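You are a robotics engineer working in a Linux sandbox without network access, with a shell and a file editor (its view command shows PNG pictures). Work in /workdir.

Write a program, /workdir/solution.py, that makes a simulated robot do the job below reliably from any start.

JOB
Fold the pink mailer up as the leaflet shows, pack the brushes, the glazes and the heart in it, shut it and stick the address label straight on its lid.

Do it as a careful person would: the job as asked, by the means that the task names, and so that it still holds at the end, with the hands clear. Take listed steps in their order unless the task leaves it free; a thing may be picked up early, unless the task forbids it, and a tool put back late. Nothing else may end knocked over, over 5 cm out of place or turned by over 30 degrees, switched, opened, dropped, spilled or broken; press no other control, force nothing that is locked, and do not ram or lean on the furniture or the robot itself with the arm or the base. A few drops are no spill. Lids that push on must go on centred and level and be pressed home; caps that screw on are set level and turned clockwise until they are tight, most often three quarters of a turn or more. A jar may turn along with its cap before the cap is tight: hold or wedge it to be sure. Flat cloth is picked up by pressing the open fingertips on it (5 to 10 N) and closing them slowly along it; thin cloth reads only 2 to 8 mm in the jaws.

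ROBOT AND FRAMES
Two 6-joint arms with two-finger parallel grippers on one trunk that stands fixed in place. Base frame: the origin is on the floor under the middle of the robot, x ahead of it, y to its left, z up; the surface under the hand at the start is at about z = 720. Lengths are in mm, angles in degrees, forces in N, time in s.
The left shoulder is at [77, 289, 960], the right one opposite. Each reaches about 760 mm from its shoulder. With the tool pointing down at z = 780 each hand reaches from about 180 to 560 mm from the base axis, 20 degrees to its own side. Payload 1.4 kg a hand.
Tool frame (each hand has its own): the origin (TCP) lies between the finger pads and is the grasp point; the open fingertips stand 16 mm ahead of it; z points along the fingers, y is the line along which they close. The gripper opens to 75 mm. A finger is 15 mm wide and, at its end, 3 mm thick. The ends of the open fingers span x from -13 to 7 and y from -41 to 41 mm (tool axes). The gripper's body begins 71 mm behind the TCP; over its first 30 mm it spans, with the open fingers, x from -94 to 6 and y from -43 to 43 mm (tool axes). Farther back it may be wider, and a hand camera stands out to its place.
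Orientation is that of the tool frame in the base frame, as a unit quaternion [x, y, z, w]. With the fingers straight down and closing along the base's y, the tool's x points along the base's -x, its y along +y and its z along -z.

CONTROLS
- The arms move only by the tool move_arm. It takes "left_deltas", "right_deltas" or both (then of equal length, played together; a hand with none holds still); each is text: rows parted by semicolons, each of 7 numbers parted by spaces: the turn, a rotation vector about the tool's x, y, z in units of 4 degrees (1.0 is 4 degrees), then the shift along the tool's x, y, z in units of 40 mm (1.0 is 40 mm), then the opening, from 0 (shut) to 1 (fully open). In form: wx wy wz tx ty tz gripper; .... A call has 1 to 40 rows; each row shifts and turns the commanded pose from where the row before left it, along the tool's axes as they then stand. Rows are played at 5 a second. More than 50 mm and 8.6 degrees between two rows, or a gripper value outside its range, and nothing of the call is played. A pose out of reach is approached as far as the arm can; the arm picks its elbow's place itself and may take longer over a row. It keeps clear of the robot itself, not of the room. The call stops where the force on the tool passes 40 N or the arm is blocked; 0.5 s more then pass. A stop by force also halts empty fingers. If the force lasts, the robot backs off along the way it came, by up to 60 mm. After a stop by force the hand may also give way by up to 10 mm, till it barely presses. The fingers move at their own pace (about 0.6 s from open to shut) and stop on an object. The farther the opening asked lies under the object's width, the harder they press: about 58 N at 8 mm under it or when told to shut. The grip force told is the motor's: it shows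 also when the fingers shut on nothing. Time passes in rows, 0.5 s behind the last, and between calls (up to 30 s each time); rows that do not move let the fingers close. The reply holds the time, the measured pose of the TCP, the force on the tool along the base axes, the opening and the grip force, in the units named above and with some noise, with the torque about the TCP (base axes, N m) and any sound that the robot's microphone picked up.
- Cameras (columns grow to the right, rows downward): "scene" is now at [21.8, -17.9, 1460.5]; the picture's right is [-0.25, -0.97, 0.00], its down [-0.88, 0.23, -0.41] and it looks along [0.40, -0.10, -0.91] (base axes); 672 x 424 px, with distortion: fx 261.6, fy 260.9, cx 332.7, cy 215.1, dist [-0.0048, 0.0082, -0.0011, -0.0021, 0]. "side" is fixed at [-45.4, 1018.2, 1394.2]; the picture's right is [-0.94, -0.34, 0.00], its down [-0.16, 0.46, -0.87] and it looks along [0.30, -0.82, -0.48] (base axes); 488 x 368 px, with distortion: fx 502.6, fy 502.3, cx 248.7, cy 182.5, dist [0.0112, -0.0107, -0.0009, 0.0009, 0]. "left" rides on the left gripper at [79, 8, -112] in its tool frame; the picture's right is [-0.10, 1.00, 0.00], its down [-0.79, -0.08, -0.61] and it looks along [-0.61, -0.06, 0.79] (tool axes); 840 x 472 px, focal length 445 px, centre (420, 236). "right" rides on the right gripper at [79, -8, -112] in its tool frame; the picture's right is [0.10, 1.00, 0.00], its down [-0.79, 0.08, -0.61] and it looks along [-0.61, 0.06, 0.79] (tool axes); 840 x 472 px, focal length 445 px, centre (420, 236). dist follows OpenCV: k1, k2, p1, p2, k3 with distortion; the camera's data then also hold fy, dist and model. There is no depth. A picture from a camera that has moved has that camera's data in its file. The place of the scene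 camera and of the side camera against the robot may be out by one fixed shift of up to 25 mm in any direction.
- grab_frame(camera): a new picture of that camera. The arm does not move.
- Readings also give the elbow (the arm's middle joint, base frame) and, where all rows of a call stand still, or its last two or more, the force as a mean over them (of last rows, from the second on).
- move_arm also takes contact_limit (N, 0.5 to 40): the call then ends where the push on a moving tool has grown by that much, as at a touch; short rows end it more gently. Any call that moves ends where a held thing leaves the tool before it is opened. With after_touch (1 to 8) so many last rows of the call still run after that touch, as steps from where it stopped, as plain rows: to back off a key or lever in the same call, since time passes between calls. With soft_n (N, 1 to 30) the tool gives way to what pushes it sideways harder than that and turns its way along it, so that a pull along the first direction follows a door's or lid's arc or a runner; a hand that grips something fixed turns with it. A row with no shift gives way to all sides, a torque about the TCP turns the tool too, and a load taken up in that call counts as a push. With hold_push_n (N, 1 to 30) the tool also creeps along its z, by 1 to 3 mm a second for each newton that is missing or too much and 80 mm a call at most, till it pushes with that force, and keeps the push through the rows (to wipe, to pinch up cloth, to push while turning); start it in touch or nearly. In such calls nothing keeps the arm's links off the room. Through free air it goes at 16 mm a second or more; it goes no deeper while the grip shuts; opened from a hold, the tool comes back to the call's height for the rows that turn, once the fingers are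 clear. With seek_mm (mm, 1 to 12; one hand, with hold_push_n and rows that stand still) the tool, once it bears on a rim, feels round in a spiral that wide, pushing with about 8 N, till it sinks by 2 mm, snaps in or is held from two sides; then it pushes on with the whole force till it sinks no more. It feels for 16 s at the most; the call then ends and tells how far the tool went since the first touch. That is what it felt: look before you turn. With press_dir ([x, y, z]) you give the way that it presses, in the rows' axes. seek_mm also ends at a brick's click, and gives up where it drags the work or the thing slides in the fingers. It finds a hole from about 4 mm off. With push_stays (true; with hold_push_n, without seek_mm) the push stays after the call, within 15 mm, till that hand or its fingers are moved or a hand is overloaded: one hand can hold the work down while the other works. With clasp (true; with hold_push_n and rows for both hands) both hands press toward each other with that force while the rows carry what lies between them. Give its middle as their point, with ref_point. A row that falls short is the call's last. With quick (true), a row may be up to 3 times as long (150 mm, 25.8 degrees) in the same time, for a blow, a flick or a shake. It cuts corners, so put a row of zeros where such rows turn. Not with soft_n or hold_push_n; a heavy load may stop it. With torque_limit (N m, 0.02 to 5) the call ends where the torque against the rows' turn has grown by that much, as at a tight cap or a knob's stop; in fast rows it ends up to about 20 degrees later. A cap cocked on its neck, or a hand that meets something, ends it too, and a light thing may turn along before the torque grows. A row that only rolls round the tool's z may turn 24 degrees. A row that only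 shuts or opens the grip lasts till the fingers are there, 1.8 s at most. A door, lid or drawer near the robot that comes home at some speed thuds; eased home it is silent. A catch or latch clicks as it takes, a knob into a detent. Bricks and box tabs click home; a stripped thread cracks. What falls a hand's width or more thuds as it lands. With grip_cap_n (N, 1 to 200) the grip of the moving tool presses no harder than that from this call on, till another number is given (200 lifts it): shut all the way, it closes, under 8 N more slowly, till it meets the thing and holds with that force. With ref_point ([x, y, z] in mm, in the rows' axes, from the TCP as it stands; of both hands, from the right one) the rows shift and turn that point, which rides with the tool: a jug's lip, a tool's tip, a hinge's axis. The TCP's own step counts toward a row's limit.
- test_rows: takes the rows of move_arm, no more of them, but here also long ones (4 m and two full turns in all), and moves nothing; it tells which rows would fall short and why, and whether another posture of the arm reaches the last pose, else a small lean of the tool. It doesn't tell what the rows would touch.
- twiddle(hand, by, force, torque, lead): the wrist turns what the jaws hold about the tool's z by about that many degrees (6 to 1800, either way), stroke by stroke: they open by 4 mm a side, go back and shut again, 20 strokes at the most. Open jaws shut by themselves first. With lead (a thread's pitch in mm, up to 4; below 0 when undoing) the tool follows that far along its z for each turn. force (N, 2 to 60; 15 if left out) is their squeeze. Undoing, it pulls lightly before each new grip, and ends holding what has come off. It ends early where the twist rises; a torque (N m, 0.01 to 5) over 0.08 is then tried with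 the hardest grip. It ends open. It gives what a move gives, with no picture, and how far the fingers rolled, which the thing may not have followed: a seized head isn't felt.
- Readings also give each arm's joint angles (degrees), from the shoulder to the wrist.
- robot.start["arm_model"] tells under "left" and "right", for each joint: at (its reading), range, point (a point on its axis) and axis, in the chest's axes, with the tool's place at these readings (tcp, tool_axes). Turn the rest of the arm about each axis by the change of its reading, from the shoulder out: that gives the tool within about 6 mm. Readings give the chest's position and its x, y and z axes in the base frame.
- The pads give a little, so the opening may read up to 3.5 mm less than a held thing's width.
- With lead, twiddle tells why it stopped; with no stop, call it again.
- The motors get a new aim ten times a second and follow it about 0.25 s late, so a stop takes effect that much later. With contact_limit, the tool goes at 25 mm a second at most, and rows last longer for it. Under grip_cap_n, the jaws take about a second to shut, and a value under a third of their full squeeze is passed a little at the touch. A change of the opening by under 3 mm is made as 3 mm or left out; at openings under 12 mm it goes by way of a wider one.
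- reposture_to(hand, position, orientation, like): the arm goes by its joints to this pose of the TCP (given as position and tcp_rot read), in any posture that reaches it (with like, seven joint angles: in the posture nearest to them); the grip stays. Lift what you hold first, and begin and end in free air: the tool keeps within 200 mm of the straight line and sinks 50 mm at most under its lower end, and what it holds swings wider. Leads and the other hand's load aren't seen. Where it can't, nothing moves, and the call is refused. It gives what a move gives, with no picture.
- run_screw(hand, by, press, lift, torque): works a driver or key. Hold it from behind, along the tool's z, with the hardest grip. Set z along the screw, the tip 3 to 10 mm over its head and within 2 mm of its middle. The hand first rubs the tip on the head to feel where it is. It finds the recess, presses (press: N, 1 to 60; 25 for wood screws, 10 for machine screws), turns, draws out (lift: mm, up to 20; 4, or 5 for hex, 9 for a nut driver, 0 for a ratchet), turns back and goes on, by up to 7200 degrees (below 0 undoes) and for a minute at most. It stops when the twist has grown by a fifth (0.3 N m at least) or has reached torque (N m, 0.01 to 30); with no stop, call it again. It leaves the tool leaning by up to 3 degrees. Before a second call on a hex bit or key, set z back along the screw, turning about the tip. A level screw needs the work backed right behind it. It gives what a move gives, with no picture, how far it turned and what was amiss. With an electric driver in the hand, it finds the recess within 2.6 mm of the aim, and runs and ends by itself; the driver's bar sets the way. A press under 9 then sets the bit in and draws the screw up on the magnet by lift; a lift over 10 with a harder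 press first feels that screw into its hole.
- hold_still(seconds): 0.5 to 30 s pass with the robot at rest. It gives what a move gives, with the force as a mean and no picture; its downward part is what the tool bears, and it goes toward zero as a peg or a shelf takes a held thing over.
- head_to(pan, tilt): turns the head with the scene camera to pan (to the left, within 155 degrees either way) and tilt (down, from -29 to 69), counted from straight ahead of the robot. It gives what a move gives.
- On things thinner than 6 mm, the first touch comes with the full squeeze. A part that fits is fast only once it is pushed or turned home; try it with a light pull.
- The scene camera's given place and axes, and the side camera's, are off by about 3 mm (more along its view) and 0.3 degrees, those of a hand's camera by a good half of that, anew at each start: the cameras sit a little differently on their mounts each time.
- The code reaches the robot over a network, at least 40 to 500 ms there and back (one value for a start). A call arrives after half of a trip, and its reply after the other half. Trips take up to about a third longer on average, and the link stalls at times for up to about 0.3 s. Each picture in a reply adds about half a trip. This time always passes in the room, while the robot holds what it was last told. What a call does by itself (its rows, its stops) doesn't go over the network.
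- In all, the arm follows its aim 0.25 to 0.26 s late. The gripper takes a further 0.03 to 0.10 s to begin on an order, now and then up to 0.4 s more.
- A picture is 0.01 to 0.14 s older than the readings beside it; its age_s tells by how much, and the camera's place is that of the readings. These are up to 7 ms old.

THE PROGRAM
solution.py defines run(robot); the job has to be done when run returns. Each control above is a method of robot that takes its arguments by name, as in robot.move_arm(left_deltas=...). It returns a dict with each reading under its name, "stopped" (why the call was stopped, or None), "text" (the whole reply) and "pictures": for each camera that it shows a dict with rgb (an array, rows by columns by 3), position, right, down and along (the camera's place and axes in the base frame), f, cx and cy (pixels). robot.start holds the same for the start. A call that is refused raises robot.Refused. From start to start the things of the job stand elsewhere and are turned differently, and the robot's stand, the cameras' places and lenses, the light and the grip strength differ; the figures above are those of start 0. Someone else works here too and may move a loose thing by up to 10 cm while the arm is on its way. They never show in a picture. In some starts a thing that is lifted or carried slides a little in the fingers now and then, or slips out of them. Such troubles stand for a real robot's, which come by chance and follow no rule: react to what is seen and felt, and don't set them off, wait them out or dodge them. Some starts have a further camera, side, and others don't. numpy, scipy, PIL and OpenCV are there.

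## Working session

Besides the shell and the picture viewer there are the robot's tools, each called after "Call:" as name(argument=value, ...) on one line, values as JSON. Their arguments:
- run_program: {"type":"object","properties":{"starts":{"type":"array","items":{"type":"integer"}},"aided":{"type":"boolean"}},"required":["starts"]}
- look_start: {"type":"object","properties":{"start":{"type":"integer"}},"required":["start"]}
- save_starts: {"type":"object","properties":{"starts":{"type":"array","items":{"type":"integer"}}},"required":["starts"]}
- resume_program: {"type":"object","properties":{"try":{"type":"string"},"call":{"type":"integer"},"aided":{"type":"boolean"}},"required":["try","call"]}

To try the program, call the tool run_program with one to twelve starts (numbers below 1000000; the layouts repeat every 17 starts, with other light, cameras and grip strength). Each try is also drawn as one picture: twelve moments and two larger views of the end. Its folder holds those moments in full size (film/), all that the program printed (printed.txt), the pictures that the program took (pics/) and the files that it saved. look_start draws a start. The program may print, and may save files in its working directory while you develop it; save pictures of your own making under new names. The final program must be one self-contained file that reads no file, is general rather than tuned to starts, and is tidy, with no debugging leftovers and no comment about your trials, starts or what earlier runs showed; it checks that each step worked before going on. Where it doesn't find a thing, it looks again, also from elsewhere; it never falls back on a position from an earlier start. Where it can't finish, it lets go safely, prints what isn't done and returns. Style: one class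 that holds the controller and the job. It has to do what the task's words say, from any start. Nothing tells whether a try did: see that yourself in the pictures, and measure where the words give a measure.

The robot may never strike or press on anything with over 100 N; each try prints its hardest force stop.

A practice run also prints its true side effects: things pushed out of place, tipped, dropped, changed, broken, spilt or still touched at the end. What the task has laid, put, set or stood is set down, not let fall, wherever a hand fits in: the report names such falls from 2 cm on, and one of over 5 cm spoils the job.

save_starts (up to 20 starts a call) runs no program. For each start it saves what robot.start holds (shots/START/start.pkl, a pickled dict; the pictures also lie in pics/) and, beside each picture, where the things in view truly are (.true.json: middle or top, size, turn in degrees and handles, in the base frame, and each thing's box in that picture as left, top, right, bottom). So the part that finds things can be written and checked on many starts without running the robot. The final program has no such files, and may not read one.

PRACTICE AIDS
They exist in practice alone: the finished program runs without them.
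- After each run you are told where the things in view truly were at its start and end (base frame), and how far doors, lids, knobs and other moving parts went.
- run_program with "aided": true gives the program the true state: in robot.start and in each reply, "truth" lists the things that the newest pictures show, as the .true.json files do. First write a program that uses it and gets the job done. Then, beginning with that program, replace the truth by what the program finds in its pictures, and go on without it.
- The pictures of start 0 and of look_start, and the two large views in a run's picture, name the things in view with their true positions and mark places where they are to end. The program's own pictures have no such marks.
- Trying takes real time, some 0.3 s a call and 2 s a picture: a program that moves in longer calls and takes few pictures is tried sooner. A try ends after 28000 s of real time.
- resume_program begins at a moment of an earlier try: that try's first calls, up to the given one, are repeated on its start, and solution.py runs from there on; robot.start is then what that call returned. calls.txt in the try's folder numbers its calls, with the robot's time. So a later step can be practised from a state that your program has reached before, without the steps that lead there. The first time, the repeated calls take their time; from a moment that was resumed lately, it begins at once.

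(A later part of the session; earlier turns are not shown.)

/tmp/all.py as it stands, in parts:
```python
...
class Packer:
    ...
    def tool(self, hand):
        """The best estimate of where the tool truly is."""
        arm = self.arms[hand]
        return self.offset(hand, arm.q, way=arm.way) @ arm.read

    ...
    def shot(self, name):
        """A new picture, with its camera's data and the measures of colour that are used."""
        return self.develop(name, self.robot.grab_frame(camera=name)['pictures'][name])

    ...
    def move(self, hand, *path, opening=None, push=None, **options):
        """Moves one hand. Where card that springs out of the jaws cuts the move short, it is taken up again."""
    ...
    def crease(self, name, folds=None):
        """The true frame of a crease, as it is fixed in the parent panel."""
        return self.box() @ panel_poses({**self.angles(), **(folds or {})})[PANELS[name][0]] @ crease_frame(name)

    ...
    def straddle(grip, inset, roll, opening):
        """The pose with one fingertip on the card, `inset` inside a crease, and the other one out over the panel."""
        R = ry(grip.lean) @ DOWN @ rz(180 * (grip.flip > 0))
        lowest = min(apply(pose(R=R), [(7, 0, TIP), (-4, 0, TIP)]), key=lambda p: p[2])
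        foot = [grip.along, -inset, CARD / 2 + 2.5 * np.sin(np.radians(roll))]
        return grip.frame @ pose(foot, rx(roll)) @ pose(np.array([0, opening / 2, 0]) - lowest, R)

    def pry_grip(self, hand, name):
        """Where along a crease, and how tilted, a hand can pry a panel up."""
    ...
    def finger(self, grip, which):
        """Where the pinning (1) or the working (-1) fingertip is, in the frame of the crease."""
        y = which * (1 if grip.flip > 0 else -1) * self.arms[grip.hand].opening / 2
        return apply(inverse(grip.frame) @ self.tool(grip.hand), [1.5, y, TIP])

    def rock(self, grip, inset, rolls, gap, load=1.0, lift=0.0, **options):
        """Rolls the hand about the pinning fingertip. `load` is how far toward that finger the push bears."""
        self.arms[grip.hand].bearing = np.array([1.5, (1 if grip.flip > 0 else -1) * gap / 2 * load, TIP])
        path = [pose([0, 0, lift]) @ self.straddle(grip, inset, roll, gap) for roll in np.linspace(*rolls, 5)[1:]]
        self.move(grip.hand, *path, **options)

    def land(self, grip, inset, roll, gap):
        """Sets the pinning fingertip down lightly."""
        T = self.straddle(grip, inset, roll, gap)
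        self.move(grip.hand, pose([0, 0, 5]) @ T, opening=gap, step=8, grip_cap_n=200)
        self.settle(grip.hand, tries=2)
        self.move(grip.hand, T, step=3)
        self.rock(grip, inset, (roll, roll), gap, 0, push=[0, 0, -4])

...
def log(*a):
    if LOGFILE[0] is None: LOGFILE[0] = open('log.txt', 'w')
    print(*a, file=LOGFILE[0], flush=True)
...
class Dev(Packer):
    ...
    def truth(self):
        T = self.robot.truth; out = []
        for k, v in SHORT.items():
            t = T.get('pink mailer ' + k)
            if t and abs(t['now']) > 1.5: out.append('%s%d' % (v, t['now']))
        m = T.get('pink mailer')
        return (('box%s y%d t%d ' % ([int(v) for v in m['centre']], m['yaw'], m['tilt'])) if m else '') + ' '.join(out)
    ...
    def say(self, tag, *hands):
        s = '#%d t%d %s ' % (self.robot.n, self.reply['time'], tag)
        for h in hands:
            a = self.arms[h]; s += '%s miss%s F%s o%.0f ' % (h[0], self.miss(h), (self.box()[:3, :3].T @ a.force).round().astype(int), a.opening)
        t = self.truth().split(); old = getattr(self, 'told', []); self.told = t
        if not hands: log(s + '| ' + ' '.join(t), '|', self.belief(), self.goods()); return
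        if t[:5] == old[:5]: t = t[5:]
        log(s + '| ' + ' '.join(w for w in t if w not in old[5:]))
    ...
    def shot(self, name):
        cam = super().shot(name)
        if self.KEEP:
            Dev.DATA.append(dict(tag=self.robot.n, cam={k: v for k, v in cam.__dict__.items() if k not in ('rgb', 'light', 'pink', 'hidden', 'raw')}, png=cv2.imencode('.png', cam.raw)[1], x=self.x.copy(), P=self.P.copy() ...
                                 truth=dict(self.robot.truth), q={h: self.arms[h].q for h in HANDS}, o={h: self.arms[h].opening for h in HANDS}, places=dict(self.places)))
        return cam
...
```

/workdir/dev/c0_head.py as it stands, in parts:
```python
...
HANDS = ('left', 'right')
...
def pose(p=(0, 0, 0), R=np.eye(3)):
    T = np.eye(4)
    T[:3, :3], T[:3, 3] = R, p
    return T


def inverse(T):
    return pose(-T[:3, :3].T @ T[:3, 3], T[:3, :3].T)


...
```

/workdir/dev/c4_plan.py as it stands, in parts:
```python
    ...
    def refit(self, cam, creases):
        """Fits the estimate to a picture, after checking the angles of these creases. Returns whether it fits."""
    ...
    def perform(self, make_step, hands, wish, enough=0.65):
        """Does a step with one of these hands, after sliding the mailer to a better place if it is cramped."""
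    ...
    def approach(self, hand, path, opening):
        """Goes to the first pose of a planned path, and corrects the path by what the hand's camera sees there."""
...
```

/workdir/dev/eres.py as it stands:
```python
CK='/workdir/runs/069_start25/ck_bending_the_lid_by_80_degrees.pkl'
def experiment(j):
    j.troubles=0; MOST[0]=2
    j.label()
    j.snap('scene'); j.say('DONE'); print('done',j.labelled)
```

```bash
cd /workdir; cat dev/res.sh; cat dev/mk.sh; sed -n 290,561p dev/c5_fold.py
```

```text
#!/bin/bash
# res.sh <ck file> [most troubles] [python body]
cd /workdir; body=${3:-"j.fold(); j.fill(); j.shut(); j.label()"}
cat > dev/eres.py <<F
CK='$(realpath $1)'
def experiment(j):
    j.troubles=0; MOST[0]=${2:-3}
    $body
    j.snap('scene'); j.say('DONE'); print('done',j.labelled)
F
bash dev/mk.sh eres.py; python3 -c "
import pickle; from types import SimpleNamespace
print('call',pickle.load(open('$1','rb'))[0])"
#!/bin/bash
cd /workdir/dev; cat c[0-9]_*.py harness.py $1 > ../solution.py; python3 -m py_compile ../solution.py
        self.rest(hand)
        self.let_go(holder.hand)
        self.watch(name)

    def pinch_path(self, hand, name, states, ignore=()):
        """The poses in which the fingers come down over a panel, take it by its faces and lead it through these states."""
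        frames = [state.get('box', self.box()) @ panel_poses({**self.angles(), **state})[name] for state in ({}, *states)]

        def plan(u, v, angle, flip, askew, tipped):
            pads = pose([u, v, CARD / 2], rz(angle) @ ry(90) @ rz(90 if flip > 0 else -90))
            tool = pose([2, 0, 10 - TIP])
            over = frames[0] @ pads @ nudge([0, 0, 0, tipped, 0, askew]) @ tool
            return [over @ pose([0, 0, -45]), over] + [frame @ pads @ tool for frame in frames[1:]]

        stages = [dict(opening=PINCH)] * 2 + [
            dict(opening=CARD, touch='card', folds=state, ignore=[name, *ignore]) for state in states]
        return plan(*self.choose(hand, plan, [*self.pads(hand, name), (-1, 0, 1), (-40, 0, 40), (-20, 0, 20)], stages))

    @staticmethod
    def pads(hand, name):
        """The ranges of place and direction, in the flat blank, in which the fingers can take a panel."""
        s = SIDE.get(name.split()[0], SIDE[hand])
        across, along, heading = {
            'back ear': ((133, 136, 139), (88, 96, 103), np.multiply((-30, 15, 70), s) + 90 + 90 * s),
            'front ear': ((130, 136, 140), (-108, -104, -100), (40, 90, 140)),
            'front': ((25, 45, 55), (-114, -110, -106), (50, 90, 130)),
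            'flap': ((-20, 35, 58), (276, 282, 286), (-125, -90, -55))}[name.split(maxsplit=1)[-1]]
        return np.sort(np.multiply(across, s)), along, np.sort(heading)

    def pinch(self, hand, name, path):
        """Takes a panel between the fingers, from the first pose of a path on."""
        self.move(hand, path[1], step=8)
        self.move(hand, path[2], opening=10, ramp=True, step=4, swing=6)
        self.settle(hand, tries=1)
        self.move(hand, opening=0)
        self.say('pinched', hand)
        if not 0.6 < self.arms[hand].opening < 6:
            raise Failed(f'the fingers missed the {name}')

    def unpinch(self, hand):
        self.move(hand, opening=24, push=[0, 0, 0], firm=False)
        self.move(hand, self.arms[hand].goal @ pose([0, 0, -45]), step=10, firm=False)

    def swing(self, hand, name, states, rests):
        """Bends a front ear or the flap far round by its faces, and back to about where it will rest."""
        path = self.pinch_path(hand, name, states, ['front'] * ('ear' in name))
        avoid, holder = self.occupied(hand, path, PINCH), None
        if name == 'flap':
            holder = self.wall_hold(OTHER[hand], states[::3], avoid)
        elif not self.carrier:
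            holder = self.floor_hold(OTHER[hand], states[::2], avoid, (0, 90, 160))
        yield
        path = self.approach(hand, path, PINCH)
        if holder:
            self.hold(holder)
        self.pinch(hand, name, path)
        for state, T in zip(states[1:], path[3:]):
            self.move(hand, T, step=8, swing=6)
            self.say('swing %d' % state[name], hand)
            if state[name] == max(other[name] for other in states):
                self.take(self.robot.hold_still(seconds=4))
        self.unpinch(hand)
        self.expect(rests, 5)
        self.rest(hand)
        if holder:
            self.let_go(holder.hand)
        self.watch(name)

    def fold_front_ear(self, hand):
        name, front = hand + ' front ear', self.angles()['front']
        angles = [a for a in (35, 70, 100, 130) if a > self.angles()[name] - 25]
        return self.swing(hand, name, [{name: a, 'front': max(front, 86)} for a in (*angles, 162, 125, 92)], {name: 90})

    def handles(self):
        """The hands, and the standing panels, by which the mailer can be dragged."""
        folds = self.angles()
        if self.carrier:
            return [(self.carrier, None)]
        if max(folds['left outer'], folds['right outer']) > 80:
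            return [(hand, 'front') for hand in HANDS if folds['lid'] < 30]
        return [(hand, side + ' back ear') for hand, side in (('right', 'right'), ('left', 'left'), ('right', 'left'), ('left', 'right'))
                if folds[side + ' back ear'] > 70]

    def drag(self, way, hand, name):
        """Slides the mailer along a way by a standing panel or, without one, by what the hand holds already."""
        arm, boxes = self.arms[hand], [self.box(place) for place in way]
        if name:
            path = self.pinch_path(hand, name, [{'box': box} for box in boxes])
        else:
            path = [box @ inverse(boxes[0]) @ arm.goal for box in boxes[:1] * 2 + boxes]
            self.choose(hand, lambda _: path[3:], [(0, 0, 0)], [dict(opening=CARD, ignore=PANELS)] * 3)
        yield
        push = arm.push
        if name:
            path = self.approach(hand, path, PINCH)
            self.pinch(hand, name, path)
        self.move(hand, push=[0, 0, 0])
        self.move(hand, *path[3:], step=10, swing=3)
        self.settle(hand)
        self.x[BOX] += way[-1] - way[0]
        self.say('dragged', hand)
        if name:
            self.unpinch(hand)
            self.rest(hand)
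        else:
            self.move(hand, push=push)
        self.loosen(4, 2)
        self.watch()

    def raise_back(self, hand, peak=88, rest=None):
        """Raises the back wall by one of its ears, lets it back to where it would rest, and keeps hold of that ear.

        At the most the wall goes a little short of upright, so that a side wall can pass in front of the lid's wing.
        """
        name, begun = hand + ' back ear', self.angles()['back']
        angles = [*np.linspace(begun, peak, 5), *[rest] * bool(rest)]
        path = self.pinch_path(hand, name, [{'back': angle, name: 92} for angle in angles])
        holder = self.floor_hold(OTHER[hand], [{}, {'back': 45}, {'back': 90}],
                                 self.occupied(hand, path + [self.arms[hand].goal], PINCH), (110, 150, 165), 10)
        yield self.occupied(hand, path[-1:], CARD)
        pinned, self.carrier = self.carrier, None
        if pinned:
            self.hold(holder)
            self.unpinch(hand)
            self.expect({'back': 26, name: 93}, 4)
        path = self.approach(hand, path, PINCH)
        if not pinned:
            self.hold(holder)
        self.pinch(hand, name, path)
        self.move(hand, *path[3:7], push=[0, 0, -2], step=6)
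        self.say('raised', hand)
        if rest:
            self.move(hand, path[5], path[7], step=6)
        self.expect({'back': rest or peak - 4, name: 92}, 3)
        self.carrier, self.arms[hand].retreat = hand, [] if rest else path[5:2:-1]
        self.let_go(holder.hand)
        self.watch('back')

    def astride(self, hand, along, height, lean, flip=-1):
        """The pose with one finger on each side of a rolled side wall, leaning toward the front."""
        s = SIDE[hand]
        R = ry(s * lean) @ DOWN @ rz(180 * (s * flip < 0))
        return self.crease(hand + ' outer') @ pose([-s * along, -3.5, height], R) @ pose([-1.5, 0, -TIP])

    def roll_plan(self, hand, avoid):
        """One finger curls a side wall over its ears; the other one then backs the outer wall.

        A wall that is curled already is stood up by the backing finger. Returns poses, openings and pushes.
        """
        outer, top, inner = WALL[hand][:3]
        frame, s, begun = self.crease(outer), SIDE[hand], [self.angles()[name] for name in (outer, top, inner)]
        curl, curled = np.maximum(CURL[:, :3], begun), sum(begun) > 115
        if curled:
            curl[:5, 0] = np.linspace(begun[0] - 4, 85, 5)
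        states = [{outer: a, top: b, inner: c, 'back': 86} for a, b, c in curl]
        contacts = [self.contact(inner, state, [(229.3 * s, 50 * s), (229.3 * s, -50 * s)]) for state in states]
        spots = [apply(inverse(frame), c.ends.mean(0) - (61 - reach) * c.out) for c, reach in zip(contacts, CURL[:, 3])]
        pushes = [c.way * across - c.out * along for c, (across, along) in zip(contacts, CURL[:, 5:])]
        if curled:
            pushes[:5] = [-frame[:3, 1]] * 5

        def layout(first_along, lean, last_lean, roll, most):
            for k, (_, y, z) in enumerate(spots):
                wall = CARD / 2 + 38 / np.tan(np.radians(max(curl[k][0], 1)))
                tilt = min(most, np.degrees(np.arctan2(max(z - 42, 0), wall - y)))
                gap = min(75, (wall - y) / np.cos(np.radians(tilt)))
                if k < 5:
                    tilt = tilt if curled else np.interp(k, (0, 3), (roll, most))
                    gap = 72 if curled else gap if k == 4 else CURL[k, 4]
                R = rx(-tilt) @ ry(s * np.interp(k, (0, 5), (lean, last_lean))) @ DOWN @ rz(180 * (s > 0))
                along, across = -s * np.interp(k, (0, 4), (first_along, 26)), rx(-tilt)[:, 1] * gap
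                tip = pose([along, y, z], R) @ pose([-1.5, 0, -TIP])
                if curled and k < 5:
                    tip = pose(rx(curl[k][0]) @ [along, 40, -CARD / 2] - across, R) @ pose([-1.5, 0, -TIP])
                elif k < 3:
                    tip = inverse(frame) @ self.touching(contacts[k], 0.5 + along / 100, frame[:3, :3] @ R)
                yield frame @ pose(across / 2) @ tip, gap

        def plan(*values):
            poses = [T for T, _ in layout(*values)]
            near = pose(8 * (frame[:3, 1] if curled else contacts[0].out)) @ poses[0]
            return [near @ pose([0, 0, -35]), near, *poses, self.astride(hand, 28, 10, 47)]

        gaps = np.where(curled & (np.arange(9) < 5), 72, CURL[:, 4])
        stages = [dict(opening=gaps[k], touch='card', folds=states[k], ignore=WALL[hand]) for k in (0, 0, *range(9))]
        stages.append(dict(opening=13, touch='card', folds=states[-1], ignore=[*WALL[hand], 'front']))
        ranges = [(-10, 20, 30), (-30, 10, 45), (15, 38, 48), (15, 45, 52), (50, 58, 62)]
        values = self.choose(hand, plan, ranges, stages, avoid=avoid)
        return plan(*values), [gap for _, gap in layout(*values)], pushes

    def roll(self, hand):
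        """Rolls a side wall over its ears till its tabs click. That hand then takes over holding the mailer."""
        other, first = OTHER[hand], len(self.unrolled()) == 2
        raising = self.raise_back(other) if first else iter([None])
        path, gaps, pushes = self.roll_plan(hand, next(raising))
        holder = None if first or self.carrier else self.wall_hold(other, [{}], self.occupied(hand, path, 50))
        yield
        next(raising, None)
        path = self.approach(hand, path, gaps[0])
        if holder:
            self.hold(holder)
        self.move(hand, path[1], step=6)
        self.settle(hand, tries=1)
        for k, (T, gap, push) in enumerate(zip(path[2:], gaps, pushes)):
            self.move(hand, T, opening=gap * (k < 8), ramp=True, push=push, step=7, firm=False)
            self.say('roll %d' % k, hand)
            if k < 5 and np.linalg.norm(self.miss(hand)) > 20:
                break
            if first and k == 6:
                crease = self.crease('back')
                self.move(other, crease @ pose(R=rx(8)) @ inverse(crease) @ self.arms[other].goal, step=3)
                self.say('upright', other)
        self.take(self.robot.hold_still(seconds=0.5))
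        self.say('squeezed', hand)
        if not (4 < self.arms[hand].opening < 22 and self.seat(hand)):
            self.expect({hand + ' outer': 45, hand + ' top': 30, hand + ' inner': 65}, 10)
            raise Failed(f'the tabs of the {hand} wall do not click')
        self.expect({name: 90 for name in WALL[hand]}, 1.5)
        self.expect({'front': 87, 'back': 87}, 1.5)
        self.move(hand, opening=0, push=[0, 0, -12], firm=False)
        self.arms[other].retreat = []
        self.withdraw(other)
        self.carrier = hand

    def withdraw(self, hand):
        """Takes a hand off whatever it holds or presses, and away. What it carries is set down first."""
        arm = self.arms[hand]
        if arm.retreat:
            self.move(hand, *arm.retreat, push=[0, 0, 0], step=6, firm=False)
            self.expect({'back': 40}, 5)
        if len(arm.cargo) and arm.opening > 15:
            depth = apply(arm.goal, [0, 0, TIP])[2] - TABLE
            self.move(hand, pose([0, 0, -depth]) @ arm.goal, step=5, firm=False, contact_limit=8)
        self.move(hand, opening=min(75, arm.opening + 22), push=[0, 0, 0], firm=False, grip_cap_n=200)
        arm.bearing, arm.cargo, arm.retreat = np.array([1.5, 0, TIP]), np.zeros((0, 4)), []
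        self.carrier = None if self.carrier == hand else self.carrier
        ways = [pose([0, 0, up]) @ arm.goal @ pose([0, 0, -back])
                for back, up in ((0, 0), (55, 0), (45, 30), (20, 55), (0, 70), (90, 0), (70, 50), (30, 90), (0, 120))]
        q, margin = self.true_joints(hand, np.array(ways))
        room = np.minimum(self.clearance(hand, q, arm.grip * 75), margin / 3)
        self.move(hand, ways[np.minimum(room, 1.5).argmax()], step=10, firm=False)
        self.rest(hand)

    def seat(self, hand):
        """Slides down over a rolled wall and presses its ridge with the body of the hand, till the tabs click.

        The tops of the ears lock under the ridge by friction, so the hand works them down by swaying from side to side.
        """
        arm, after = self.arms[hand], 5
        self.move(hand, opening=15, firm=False)
        self.move(hand, self.astride(hand, 26, 22, 45), push=[0, 0, -6], step=4, swing=2, firm=False)
        self.say('mid', hand)
        self.move(hand, self.astride(hand, 28, 10, 47), step=3, firm=False)
        self.say('deep', hand)
        arm.bearing, clicks = np.array([6, 0, -55.0]), self.clicks
        self.move(hand, push=[0, 0, -14], firm=False)
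        self.say('pressed', hand)
        for stroke in range(40):
            if stroke % 8 == 0 and self.clicks == clicks:
                down = arm.push[2] - np.clip(22 + stroke / 5 - arm.force[2], -5, 7)
                self.move(hand, opening=13, push=[0, 0, down], firm=False)
                self.move(hand, opening=0, grip_cap_n=200, firm=False)
                self.say('knead', hand)
            sway = self.box()[:3, 0] * 10 * (-1) ** stroke
            self.move(hand, push=sway + [0, 0, min(arm.push[2], -10)], grip_cap_n=10, firm=False)
            self.say('sway', hand)
            after -= self.clicks > clicks
            if after == 0:
                break
        self.move(hand, opening=13, push=arm.push * [0, 0, 1], grip_cap_n=200, firm=False)
        self.say('seated', hand)
        return self.clicks > clicks
```

```bash
cd /workdir; sed -i "s/print('done',j.labelled)/print('done',j.label_off)/" dev/res.sh; cat > dev/e62.py <<'EOF'
CK='/workdir/runs/074_start29/ck_bending_the_back_ear_by_80_degrees.pkl'
VAR=[(16,8,0),(16,8,4),(24,12,0),(24,12,5)]
def experiment(j):
    def F(): return j.robot.truth['pink mailer front wall']['now']
    def step(hand):
        grip=j.pry_grip(hand,'front')
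        yield
        arm=j.arms[hand]; j.approach(hand,[pose([0,0,65])@j.straddle(grip,5,0,75)],75); log('grip',grip.along,grip.lean,grip.flip)
        for down,cap,side in VAR:
            grip.frame=j.crease('front'); gap=min(grip.width+10,75); inset=gap-grip.width-5
            j.land(grip,inset,-2.5,gap)
            j.rock(grip,inset+9,(-2.5,-2.5),gap,0,push=-2.5*grip.frame[:3,1]-[0,0,4])
            j.rock(grip,-j.finger(grip,1)[1],(-2.5,-2.5),gap,0.4,push=-side*grip.frame[:3,1]-[0,0,down])
            j.move(hand,opening=0,grip_cap_n=cap); j.say('shut',hand)
            grip.frame=grip.frame@pose([0,j.finger(grip,-1)[1]-grip.width,0])
            gap,inset,roll=arm.opening,-j.finger(grip,1)[1],-2.5
            for further in (0,2,4,6,8,10,12,15,18):
                j.rock(grip,inset,(roll,further),gap,swing=0.35 if further<=2 else 2); roll=further
                R=inverse(grip.frame)@j.tool(hand)
                log(down,cap,side,'roll',roll,'F %.1f'%F(),'o %.1f'%arm.opening,'g %.1f'%j.reply[hand+'_finger_force'],'pin',j.finger(grip,1),'work',j.finger(grip,-1),'force',grip.frame[:3,:3].T@arm.force)
                if arm.opening<gap-8: break
            j.rock(grip,inset,(roll,roll),75,opening=75,push=[0,0,0]); j.rock(grip,inset,(roll,2),75,lift=7); j.say('back',hand)
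            j.refit(j.shot(hand),[])
    j.perform(step,HANDS,'front')
EOF
bash dev/mk.sh e62.py
```

```text
(no output)
```

Call:
resume_program(try="074_start29", call=171, aided=true)

```text
start 29: the program ran to its end; ended at 545 s after 84 calls; force stops 0; side effects: none; picture: runs/075_start29/film.png
truly, at the start (base frame, mm): pink mailer middle [342.0, -87.0, 721.0], turned -106.0 degrees; brushes middle [288.0, 249.0, 738.0], turned 88.0 degrees; pink mailer inside top [346.0, -88.0, 723.0], turned -106.0 degrees; glazes middle [363.0, 249.0, 739.0], turned 93.0 degrees; heart middle [439.0, 269.0, 738.0], turned 84.0 degrees; address label middle [373.0, -533.0, 795.0], turned -91.0 degrees; pink mailer front wall middle [256.0, -61.0, 721.0], turned to 0.0 degrees (shut 90.0, open 0.0); pink mailer right outer wall middle [306.0, -211.0, 721.0], turned to -0.0 degrees (shut 90.0, open 0.0); pink mailer right front ear middle [223.0, -178.0, 721.0], turned to -0.0 degrees (shut 90.0, open 0.0); pink mailer back wall middle [429.0, -112.0, 721.0], turned to -0.0 degrees (shut 90.0, open 0.0); pink mailer right wall top middle [296.0, -245.0, 721.0], turned to 0.0 degrees (shut 90.0, open 0.0); pink mailer right back ear middle [394.0, -228.0, 721.0], turned to 0.0 degrees (shut 90.0, open 0.0); pink mailer left outer wall middle [379.0, 38.0, 721.0], turned to -0.0 degrees (shut 90.0, open 0.0); pink mailer left front ear middle [291.0, 55.0, 721.0], turned to -0.0 degrees (shut 90.0, open 0.0); pink mailer right inner wall middle [286.0, -278.0, 721.0], turned to 0.0 degrees (shut 90.0, open 0.0); pink mailer left back ear middle [462.0, 5.0, 721.0], turned to 0.0 degrees (shut 90.0, open 0.0)
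truly, at the end (base frame, mm): pink mailer middle [414.0, -87.0, 722.0], turned -96.0 degrees; brushes middle [288.0, 249.0, 738.0], turned 88.0 degrees; pink mailer inside top [418.0, -88.0, 723.0], turned -96.0 degrees; glazes middle [363.0, 249.0, 739.0], turned 93.0 degrees; heart middle [439.0, 269.0, 738.0], turned 84.0 degrees; address label middle [373.0, -533.0, 795.0], turned -91.0 degrees; pink mailer front wall middle [324.0, -78.0, 723.0], turned to 3.5 degrees (shut 90.0, open 0.0); pink mailer left front ear middle [338.0, 43.0, 723.0], turned to 0.2 degrees (shut 90.0, open 0.0); pink mailer left outer wall middle [428.0, 42.0, 722.0], turned to 0.0 degrees (shut 90.0, open 0.0); pink mailer left wall top middle [432.0, 77.0, 722.0], turned to -0.0 degrees (shut 90.0, open 0.0); pink mailer left inner wall middle [435.0, 111.0, 722.0], turned to -0.0 degrees (shut 90.0, open 0.0); pink mailer right front ear middle [312.0, -198.0, 723.0], turned to 0.0 degrees (shut 90.0, open 0.0); pink mailer left back ear middle [512.0, -7.0, 747.0], turned to 99.9 degrees (shut 90.0, open 0.0); pink mailer back wall middle [504.0, -97.0, 722.0], turned to -0.0 degrees (shut 90.0, open 0.0); pink mailer right outer wall middle [400.0, -217.0, 722.0], turned to 0.0 degrees (shut 90.0, open 0.0); pink mailer right back ear middle [493.0, -188.0, 748.0], turned to 97.1 degrees (shut 90.0, open 0.0)
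truly, parts that move: pink mailer front wall turns from 90 (shut) to 0 (open) degrees: 0 at the start, 0 to 20 on the way, 3.5 at the end; pink mailer right outer wall turns from 90 (shut) to 0 (open) degrees: -0 at the start, -0 to -0 on the way, 0 at the end; pink mailer right front ear turns from 90 (shut) to 0 (open) degrees: -0 at the start, -0 to -0 on the way, 0 at the end; pink mailer back wall turns from 90 (shut) to 0 (open) degrees: -0 at the start, -0.1 to -0 on the way, -0 at the end; pink mailer right wall top turns from 90 (shut) to 0 (open) degrees: 0 at the start, 0 to 0 on the way, 0 at the end; pink mailer right back ear turns from 90 (shut) to 0 (open) degrees: 0 at the start, 0 to 172 on the way, 97.1 at the end; pink mailer left outer wall turns from 90 (shut) to 0 (open) degrees: -0 at the start, -0 to 0.2 on the way, 0 at the end; pink mailer left front ear turns from 90 (shut) to 0 (open) degrees: -0 at the start, -0 to 0.2 on the way, 0.2 at the end
```

```bash
cd /workdir; d=$(ls -d runs/* | tail -1); echo $d; grep -E "roll|grip|shut|back" $d/log.txt | cut -c1-170
```

```text
runs/075_start29
grip 53.119950476434 34.0442676078632 0.05633088364241844
#194 t438 shut l miss[-5.8 -4.7 -3.7] F[ 0 -2 16] o72 | box[409, -86, 721] y-96 t0
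16 8 0 roll 0 F 1.8 o 66.6 g 7.9 pin [55.1 -3.6 -0.4] work [54.6 63.  -0.1] force [ 0.4  1.9 16.6]
16 8 0 roll 2 F 4.4 o 66.4 g 6.7 pin [55.  -3.6  0. ] work [54.5 62.7  3.1] force [ 0.3  2.7 16.8]
16 8 0 roll 4 F 5.9 o 66.4 g 6.5 pin [54.9 -3.9  0.1] work [54.3 62.3  5. ] force [ 0.8  1.8 16.5]
16 8 0 roll 6 F 8.4 o 66.4 g 5.4 pin [55.1 -4.4  0.4] work [54.5 61.6  7.8] force [ 0.6  1.5 15.6]
16 8 0 roll 8 F 0.0 o 43.1 g 0.0 pin [54.   0.3  0.8] work [53.2 43.   6.2] force [-0.2 -1.  12.4]
#201 t451 back l miss[ 1.8  0.7 -1.1] F[ 1  2 -1] o75 | box[408, -86, 722] y-96 t0
#209 t465 shut l miss[-3.3 -1.8 -2.7] F[ 0 -4 16] o73 | box[410, -86, 721] y-96 t0 lbe99
16 8 4 roll 0 F 1.5 o 72.8 g 6.0 pin [ 52.6 -10.    0.6] work [51.7 62.8  0. ] force [-0.7  6.1 15.2]
16 8 4 roll 2 F 3.1 o 72.8 g 5.6 pin [ 52.6 -10.2   0.8] work [51.7 62.5  1.8] force [ 0.7  5.3 14.5]
16 8 4 roll 4 F 5.9 o 72.8 g 4.7 pin [ 52.7 -10.7   1.1] work [51.9 62.   5. ] force [ 0.4  5.7 14.7]
16 8 4 roll 6 F 7.8 o 70.0 g 6.7 pin [52.4 -8.7  1.2] work [51.7 61.1  7.3] force [ 0.1  5.7 15.1]
16 8 4 roll 8 F 10.1 o 69.7 g 6.6 pin [52.6 -8.5  1.4] work [51.8 60.7 10. ] force [-0.   6.4 15. ]
16 8 4 roll 10 F 0.0 o 34.7 g 0.1 pin [53.7 -5.4  1.3] work [53.  29.   5.4] force [-0.8  3.4 11.6]
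#217 t480 back l miss[-0.1 -0.3  0.2] F[ 1  2 -2] o74 | box[411, -86, 722] y-96 t0
#224 t493 shut l miss[-8.4 -7.7 -6.1] F[ 0 -1 23] o70 | box[413, -87, 722] y-96 t0
24 12 0 roll 0 F 1.0 o 65.0 g 10.2 pin [58.1 -1.4 -3. ] work [56.8 63.6 -3.1] force [ 0.8  1.3 22.6]
24 12 0 roll 2 F 3.1 o 65.0 g 9.7 pin [58.3 -2.  -2.7] work [57.  62.9 -0.4] force [-0.8  0.9 21.5]
24 12 0 roll 4 F 4.9 o 65.0 g 9.7 pin [57.9 -2.2 -2.6] work [56.5 62.6  1.5] force [ 0.5  1.7 21.9]
24 12 0 roll 6 F 6.9 o 64.7 g 9.6 pin [57.9 -2.7 -2.3] work [56.4 61.6  3.9] force [ 0.3  1.6 22.1]
24 12 0 roll 8 F 8.8 o 64.7 g 9.2 pin [58.1 -2.8 -2.1] work [56.7 61.3  6.1] force [-0.2  1.7 22.4]
24 12 0 roll 10 F 10.8 o 64.7 g 8.5 pin [57.9 -3.5 -1.6] work [56.3 60.4  8.6] force [-0.1  2.7 22. ]
24 12 0 roll 12 F 12.4 o 64.7 g 8.6 pin [57.2 -4.6 -0.9] work [55.8 58.9 11.7] force [ 0.3  2.1 22.1]
24 12 0 roll 15 F 0.1 o 33.0 g 0.1 pin [56.3  0.1 -0.3] work [55.5 32.3  6.7] force [-2.  -1.2 17.9]
#234 t510 back l miss[0.8 0.1 0.2] F[ 0  2 -2] o75 | box[411, -87, 722] y-96 t0
#243 t525 shut l miss[-4.6 -3.7 -4.1] F[ 1 -5 23] o69 | box[414, -87, 721] y-96 t0
24 12 5 roll 0 F 0.9 o 69.2 g 9.7 pin [54.4 -5.6 -1. ] work [53.3 63.5 -1.6] force [-1.   6.  22.4]
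24 12 5 roll 2 F 3.2 o 69.2 g 9.5 pin [54.5 -6.  -0.7] work [53.4 63.2  0.9] force [-0.3  6.1 22.4]
24 12 5 roll 4 F 5.6 o 68.9 g 9.6 pin [54.6 -6.8 -0.9] work [53.6 62.   3.2] force [-0.4  6.9 21.8]
24 12 5 roll 6 F 7.8 o 68.9 g 8.6 pin [54.1 -7.1 -0.7] work [53.  61.5  5.7] force [-1.1  4.9 21.8]
24 12 5 roll 8 F 9.5 o 68.9 g 8.7 pin [53.8 -8.  -0.1] work [52.7 60.5  7.9] force [ 0.4  6.2 22. ]
24 12 5 roll 10 F 11.5 o 68.6 g 7.8 pin [53.6 -8.6  0.1] work [52.6 59.3 10. ] force [-0.3  6.7 22.7]
24 12 5 roll 12 F 13.7 o 66.9 g 13.2 pin [53.5 -7.1 -0.1] work [52.6 58.6 12.3] force [-0.9  7.3 23.1]
24 12 5 roll 15 F 16.6 o 66.6 g 11.1 pin [53.4 -7.6  0.3] work [52.5 57.2 15.5] force [-0.9  8.6 22.6]
24 12 5 roll 18 F 20.0 o 66.4 g 10.1 pin [53.1 -8.1  0.6] work [52.2 55.7 19.2] force [ 0.1  7.  22.7]
#254 t544 back l miss[-2.3 -1.3 -1.7] F[ 1  2 -1] o75 | box[414, -87, 722] y-96 t0 F3
```

```bash
cd /workdir; grep -n "finger_force\|def take" -A1 dev/c1_arm.py | head -20; sed -n '/def take/,/def /p' dev/c1_arm.py; grep -v -E "why|track" runs/074_start31/log.txt | awk '/MARK bending_the_inner/{c=1} c' | head -60 | cut -c1-200
```

```text
46:    def take(self, reply):
47-        """Keeps the readings of a reply."""
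    def take(self, reply):
        """Keeps the readings of a reply."""
        self.reply = reply
        for hand, arm in self.arms.items():
            q = np.array(reply[hand + '_joint angles'])[[0, 1, 3, 4, 5, 6]]
            if arm.q is not None:
                arm.way = np.where(np.abs(q - arm.q) > 0.25, np.sign(q - arm.q), arm.way)
            arm.q = q
            arm.read = pose(reply[hand + '_position'], Rotation.from_quat(reply[hand + '_tcp_rot']).as_matrix())
            arm.opening = reply[hand + '_opening']
            arm.force = np.array(reply[hand + '_contact_force'])

    def chain(self, hand, q):
MARK bending_the_inner_by_9_degrees call 329 time 756 cpu 46
  rehearsed back left [ 426.3 -173.2 -108.8] -9.00 False
  rehearsed back right [ 426.3 -173.2 -108.8] 0.62 False
  rehearsed back right [402.3 -77.3 -92.1] -9.00 False
  rehearsed back right [390.7 -83.3 -83.1] -9.00 False
  rehearsed back right [ 402.2 -117.5  -94. ] -9.00 False
  rehearsed back right [374.6 -87.4 -93.9] -9.00 False
#334 t782 holds l miss[ 0.2 -3.  -1.5] F[ 1  1 11] o60 | box[428, -168, 722] y-109 t0 lt-3 li4
#338 t787 pinched r miss[-0.8 -1.4  0.3] F[-1  2  1] o2 | rbe91 li3
#339 t792 raised r miss[-1.   0.3 -1.8] F[0 2 3] o2 | box[428, -168, 721] y-109 t0 B64
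  gauge back expected 29 likely [24. 28.] range 1901
#344 t802 watched | box[428, -168, 722] y-109 t0 F78 B29 lfe91 lbe99 rfe92 rbe91 li9 ri13 | off [-2.1  0.1  0.2] F-6 li+5 
#344 t802 STEP roll | box[428, -168, 722] y-109 t0 F78 B29 lfe91 lbe99 rfe92 rbe91 li9 ri13 | off [-2.1  0.1  0.2] F-6 li+5 
MARK wall2 call 344 time 802 cpu 60
  rehearsed first wall left [ 425.9 -167.9 -108.8] 1.03 False
#347 t816 holds l miss[ 0.1 -4.6 -1.4] F[ 0  2 11] o60 | lt-4 li3
#355 t829 pinched r miss[-0.9 -2.  -2.6] F[ 1 -4  1] o2 | B24 rbe90
#356 t833 raised r miss[ 0.9 -1.7 -3.2] F[0 3 2] o2 | box[425, -167, 721] y-110 t0 B82 lt-3
  gauge back expected 83 likely [84. 84.] range 1819
#360 t840 watched | box[425, -168, 721] y-110 t0 F78 B82 lfe91 lbe99 rfe92 rbe90 li9 ri13 | off [-1.9 -0.9  0.3] F-6 li+4 
#365 t850 roll 0 l miss[9.8 1.  2.8] F[-1  3  3] o0 | lt-4 li3
#366 t852 roll 1 l miss[ 9.3 -4.6 -3.8] F[ 0  3 -2] o0 | lt-1 li9
#367 t854 roll 2 l miss[ 4.3 -2.1 -4.5] F[-1  2 -1] o40 | 
#368 t856 roll 3 l miss[ 2.7 -1.7 -1.1] F[-1  1  0] o70 | 
#369 t858 roll 4 l miss[ 1.9 -4.4 -5.8] F[0 0 0] o63 | 
#370 t860 roll 5 l miss[ -2.5 -14.7 -20.7] F[ 0  1 -1] o48 | 
#371 t861 roll 6 l miss[-10.6 -12.6 -20.5] F[-1 -2  1] o35 | B83
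#372 t863 upright r miss[ 1.5 -2.  -2.7] F[0 1 3] o2 | B90 lbe98 rfe91
#373 t864 roll 7 l miss[-17.8  -8.4 -13.3] F[-2 -3  1] o21 | box[425, -168, 721] y-111 t0 lbe83
#374 t865 roll 8 l miss[-4.5 -6.8 -6.7] F[-2 -3  0] o2 | box[426, -163, 722] y-111 t0 F77 lbe92 rfe89 rbe88
#375 t866 squeezed l miss[-4.6 -6.8 -6.6] F[-1 -3  0] o2 | 
  TROUBLE walls the tabs of the left wall do not click fold_walls:2232 perform:1191 roll:1712
  gauge back expected 44 likely [36. 44.] range 3616
  gauge left outer expected 8 likely [ 0. 12.] range 923
  gauge left inner expected 65 likely [ 0. 12.] range 597
  gauge right outer expected 0 likely [0. 4.] range 1835
  gauge right inner expected 15 likely [ 0. 40.] range 921
  gauge back expected 45 likely [36. 44.] range 3607
  gauge left outer expected 0 likely [0. 4.] range 1540
  gauge left inner expected -5 likely [ 0. 24.] range 742
  gauge right outer expected -0 likely [0. 4.] range 1832
  gauge right inner expected 15 likely [ 0. 40.] range 914
  gauge back expected 45 likely [36. 40.] range 3588
  gauge left outer expected -1 likely [0. 4.] range 1531
  gauge left inner expected -4 likely [ 0. 28.] range 733
  gauge right outer expected 0 likely [0. 4.] range 1833
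  gauge right inner expected 15 likely [ 0. 40.] range 918
#383 t884 watched | box[430, -166, 722] y-109 t0 F77 B44 lfe91 lbe92 rfe89 rbe90 li9 ri13 | off [-2.8 -0.3 -0.4] F-6 lbe+7 lt+22 li-16 
#383 t884 STEP roll | box[430, -166, 722] y-109 t0 F77 B44 lfe91 lbe92 rfe89 rbe90 li9 ri13 | off [-2.8 -0.3 -0.4] F-6 lbe+7 lt+22 li-16 
MARK wall2 call 383 time 884 cpu 68
  rehearsed first wall left [ 427.2 -166.3 -109.4] 1.04 False
#388 t904 holds l miss[ 2.4 -5.1 -1.8] F[ 0 -1 12] o60 | box[430, -166, 721] y-109 t0 lt-3 li3
#392 t909 pinched r miss[-1.5 -0.6  0.9] F[ 1 -2  0] o2 | box[430, -166, 722] y-109 t0 rbe92
#393 t912 raised r miss[ 0.2 -0.9 -0.1] F[-1 -1  7] o2 | box[430, -166, 721] y-109 t0 B90
  gauge back expected 90 likely [92. 92.] range 2805
#397 t920 watched | box[430, -166, 721] y-109 t0 F77 B89 lfe91 lbe92 rfe89 rbe92 lt-1 li9 ri13 | off [-2.1 -0.8 -0.1] F-6 lbe+6 lt+20 li-16 
#402 t929 roll 0 l miss[7.9 0.5 0.8] F[ 0 -5  2] o0 | B90 lt-4 li4
#403 t932 roll 1 l miss[ 5.   0.  -8.4] F[ 0  4 -2] o0 | li9
#404 t933 roll 2 l miss[ 2.3  3.8 -6. ] F[-2  3 -2] o40 | 
#405 t935 roll 3 l miss[ 1.1  3.3 -5.8] F[ 0  2 -1] o70 | 
```

```bash
cd /workdir; grep -v -E "why|track|gauge" runs/074_start32/log.txt | awk '/MARK bending_the_inner/{c=1} c' | awk '/sway/{n++; if(n%6) next} {print}' | head -48 | cut -c1-170
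```

```text
MARK bending_the_inner_by_9_degrees call 414 time 958 cpu 49
  rehearsed back left [411.7  36.2 -68.7] 0.62 False
  rehearsed back right [411.7  36.2 -68.7] -9.00 False
  rehearsed back right [400.8 -28.5 -92. ] -9.00 False
  rehearsed back right [378.2 -22.4 -91.9] -9.00 False
  rehearsed back left [403.1 -26.5 -76.1] -9.00 False
  rehearsed back right [ 399.   -45.  -101.1] -9.00 False
#419 t986 holds r miss[ 1.8 -2.9  0.3] F[ 1  1 10] o60 | box[414, 33, 722] y-69 t0 rt-4 ri4
#423 t991 pinched l miss[0.8 1.2 0.2] F[-2 -4  0] o2 | lbe91
#424 t996 raised l miss[0.1 0.9 0.5] F[-1  1  4] o2 | box[414, 33, 721] y-69 t0 B63 lbe92
#429 t1005 watched | box[413, 33, 721] y-70 t0 F78 B29 lfe89 lbe92 rfe92 rbe99 li15 ri10 | off [-3.3  2.8  0.5] F-10 ri+4 
#429 t1005 STEP roll | box[413, 33, 721] y-70 t0 F78 B29 lfe89 lbe92 rfe92 rbe99 li15 ri10 | off [-3.3  2.8  0.5] F-10 ri+4 
MARK wall2 call 429 time 1005 cpu 65
  rehearsed first wall right [409.7  35.8 -69.5] 1.01 False
#432 t1020 holds r miss[ 2.9 -2.5  0.2] F[0 1 8] o60 | rt-4 ri3
#439 t1030 pinched l miss[ 1.   0.3 -0.1] F[-1 -3  0] o2 | B24 lbe91
#440 t1034 raised l miss[ 0.3  1.2 -0.1] F[1 1 4] o2 | B80 rt-3
#444 t1041 watched | box[413, 33, 721] y-70 t0 F78 B80 lfe89 lbe91 rfe92 rbe99 li15 ri10 | off [-3.8  2.8  0.2] F-10 ri+4 
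#449 t1051 roll 0 r miss[ 7.6 -1.3  0.9] F[ 4 -5  1] o0 | box[411, 36, 722] y-70 t0 B81 lbe92 rt-2 ri6
#450 t1053 roll 1 r miss[ 2.5 -7.8 -8.3] F[ 3  4 -1] o0 | box[409, 43, 721] y-71 t0 lbe95 ro5 rt9 ri31
#451 t1055 roll 2 r miss[ 2.4 -7.8 -9.3] F[ 3  1 -1] o40 | ro30 rt12 ri35
#452 t1056 roll 3 r miss[ 0.8 -4.6 -8.4] F[2 3 0] o70 | lbe94 ro69 rt7 ri25
#453 t1059 roll 4 r miss[ 3.1 -5.3 -6.4] F[2 1 0] o55 | rfe100 rbe104 ro92
#454 t1061 roll 5 r miss[1.9 3.9 5.2] F[1 2 2] o49 | rfe104 rbe112 ro93 rt26 ri37
#455 t1063 roll 6 r miss[14.8 16.5 16.8] F[ 4 -4  9] o34 | box[409, 43, 722] y-71 t0 rfe110 rbe125 rt15 ri17
#456 t1064 upright l miss[-5.9  7.1  3.5] F[-3  1 10] o2 | box[409, 43, 721] y-71 t0 F79 B84 lbe95 rfe103 rbe129 ro92 rt16
#457 t1066 roll 7 r miss[22.3  2.2 -1.9] F[ 2 -2  3] o22 | box[409, 42, 722] y-72 t0 lfe90 rfe96 rbe104 ro91 rt12 ri16
#458 t1067 roll 8 r miss[10.1  0.4 -2.2] F[ 2 -3  2] o0 | box[408, 41, 722] y-72 t0 lbe96 rfe95 rbe102 rt17 ri24
#459 t1068 squeezed r miss[10.2  0.4 -2.3] F[ 2 -3  2] o0 | 
  TROUBLE walls the tabs of the right wall do not click fold_walls:2232 perform:1191 roll:1712
  realign right [ 6.2 -3.3 -8.1]
#468 t1088 watched | box[407, 33, 721] y-70 t0 F78 B41 lfe91 lbe91 rfe93 rbe99 li15 ro88 rt11 ri16 | off [-2.4  0.4  0.7] F-10 ro-39 rt+17 ri-13 
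#468 t1088 STEP roll | box[407, 33, 721] y-70 t0 F78 B41 lfe91 lbe91 rfe93 rbe99 li15 ro88 rt11 ri16 | off [-2.4  0.4  0.7] F-10 ro-39 rt+17 ri-13 
MARK wall2 call 468 time 1088 cpu 74
  rehearsed first wall left [404.6  33.4 -69.3] 0.22 False
  rehearsed first wall right [404.6  33.4 -69.3] 1.02 False
  realign right [-8.6  1.5 -1.1]
#474 t1115 holds r miss[ 2.5 -3.  -1.8] F[-1 -1 10] o60 | ro50 rt10
#478 t1121 pinched l miss[-0.2  0.7  0.6] F[1 0 0] o2 | box[407, 33, 722] y-70 t0
#479 t1124 raised l miss[-1.9 -0.1  0.4] F[0 1 3] o2 | box[408, 34, 722] y-68 t0 B89 lbe90
#483 t1131 watched | box[408, 34, 721] y-68 t0 F78 B89 lfe91 lbe90 rfe93 rbe99 li15 ro50 rt10 ri16 | off [-3.4  1.7  0.1] F-10 rt+16 ri-13 
#488 t1140 roll 0 r miss[-0.9 -2.5 -4. ] F[-1  0  0] o0 | ro51
#489 t1141 roll 1 r miss[-0.8 -2.  -5.1] F[ 2  4 -1] o0 | ro60 ri17
#490 t1142 roll 2 r miss[-5.3 -2.  -2.4] F[ 1  4 -1] o40 | ro65
#491 t1144 roll 3 r miss[0.7 0.1 1.2] F[2 1 0] o70 | ro81 rt11
#492 t1146 roll 4 r miss[4.7 0.  2.8] F[ 2  1 -1] o61 | ro90 rt22 ri29
#493 t1148 roll 5 r miss[0.9 1.4 6.9] F[2 2 2] o48 | rt34 ri39
#494 t1150 roll 6 r miss[1.9 2.3 6.9] F[0 0 2] o34 | rfe96 rt65 ri44
```

```bash
cd /workdir; grep -v -E "why|track|gauge" runs/074_start33/log.txt | awk '/MARK wall1/{c=1} c' | awk '/sway/{n++; if(n%6) next} {print}' | head -42 | cut -c1-170
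```

```text
MARK wall1 call 558 time 1268 cpu 113
  rehearsed second wall left [378.1 -57.3 -78.2] 1.11 False
#563 t1280 roll 0 l miss[-3.5  3.3 -0.8] F[-5 -2  2] o0 | box[383, -57, 721] y-78 t0 li15 ro90
#564 t1282 roll 1 l miss[ 0.2  4.2 -1.6] F[-1  1 -2] o0 | box[383, -57, 722] y-78 t0 lo11 lt10 li33
#565 t1284 roll 2 l miss[-2.5  4.1 -2.6] F[-2  2 -1] o40 | F87 lo7 lt23 li39 ro89
#566 t1286 roll 3 l miss[-14.2   5.7  -9.8] F[-7  1  2] o70 | box[385, -58, 721] y-79 t0 lo13 lt35 li47
#567 t1288 roll 4 l miss[1.1 5.1 4.4] F[-1  0  1] o58 | lfe82 li39
#568 t1290 roll 5 l miss[2.4 6.  7.4] F[0 1 0] o50 | li35
#569 t1292 roll 6 l miss[-16.9  -4.7 -12.7] F[-2  0  0] o34 | box[385, -58, 722] y-79 t0 lbe89 lt49 li22
#570 t1294 roll 7 l miss[-17.8  -2.2  -7.5] F[-2 -1  1] o21 | lbe80 ro90
#571 t1295 roll 8 l miss[-3.3 -4.  -1.6] F[-2 -2  0] o2 | box[383, -55, 722] y-78 t0 lbe89 ro89
#572 t1296 squeezed l miss[-3.4 -3.9 -1.8] F[-2 -2  1] o2 | 
  TROUBLE walls the tabs of the left wall do not click fold_walls:2228 perform:1191 roll:1712
#579 t1316 watched | box[383, -63, 721] y-78 t0 F87 B89 lfe82 lbe89 rfe89 rbe89 lt49 li22 ro89 rt89 ri90 | off [-3.7 -1.1  0.1] lfe+7 lo+6 lt-33 li+29 
#579 t1316 STEP roll | box[383, -63, 721] y-78 t0 F87 B89 lfe82 lbe89 rfe89 rbe89 lt49 li22 ro89 rt89 ri90 | off [-3.7 -1.1  0.1] lfe+7 lo+6 lt-33 li+29 
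MARK wall1 call 579 time 1316 cpu 117
  rehearsed second wall left [379.3 -64.1 -77.9] 0.82 False
#587 t1334 holds r miss[ 17.6  -1.1 -41.2] F[1 0 0] o0 | box[383, -59, 721] y-77 t0
#590 t1338 roll 0 l miss[ 5.3  3.3 12.6] F[-5 -1 10] o0 | box[387, -75, 722] y-78 t0 lt42 li26
#591 t1339 roll 1 l miss[ 1.   0.4 -0.4] F[0 2 0] o0 | box[387, -75, 721] y-78 t0 lt50 li25
#592 t1340 roll 2 l miss[ 9.2  0.6 13.1] F[-2  0  4] o39 | box[387, -75, 722] y-79 t0 lt61 li29
#593 t1342 roll 3 l miss[14.3  2.2 25.5] F[ 0 -1  5] o69 | box[389, -74, 722] y-79 t0 li39
#594 t1343 squeezed l miss[14.3  2.2 25.5] F[ 0 -1  5] o69 | 
  TROUBLE walls the tabs of the left wall do not click fold_walls:2228 perform:1191 roll:1712
#601 t1360 watched | box[391, -49, 721] y-75 t0 F87 B89 lfe82 lbe89 rfe89 rbe89 lt61 li22 ro89 rt89 ri90 | off [-3.7 -0.2 -0.1] lfe+7 lo+4 lt-34 li+20 
#601 t1360 STEP roll | box[391, -49, 721] y-75 t0 F87 B89 lfe82 lbe89 rfe89 rbe89 lt61 li22 ro89 rt89 ri90 | off [-3.7 -0.2 -0.1] lfe+7 lo+4 lt-34 li+20 
MARK wall1 call 601 time 1360 cpu 121
  rehearsed second wall left [387.3 -49.2 -75.1] 0.77 False
#610 t1379 holds r miss[ 0.3 -3.7 -4.3] F[-1  0 12] o0 | box[391, -45, 722] y-74 t0 lt50
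#613 t1384 roll 0 l miss[15.1 -0.2 17.4] F[ 0 -2 11] o0 | lt58 li37
#614 t1385 squeezed l miss[15.1 -0.2 17.5] F[-1 -2 10] o0 | 
  TROUBLE walls the tabs of the left wall do not click fold_walls:2228 perform:1191 roll:1712
```

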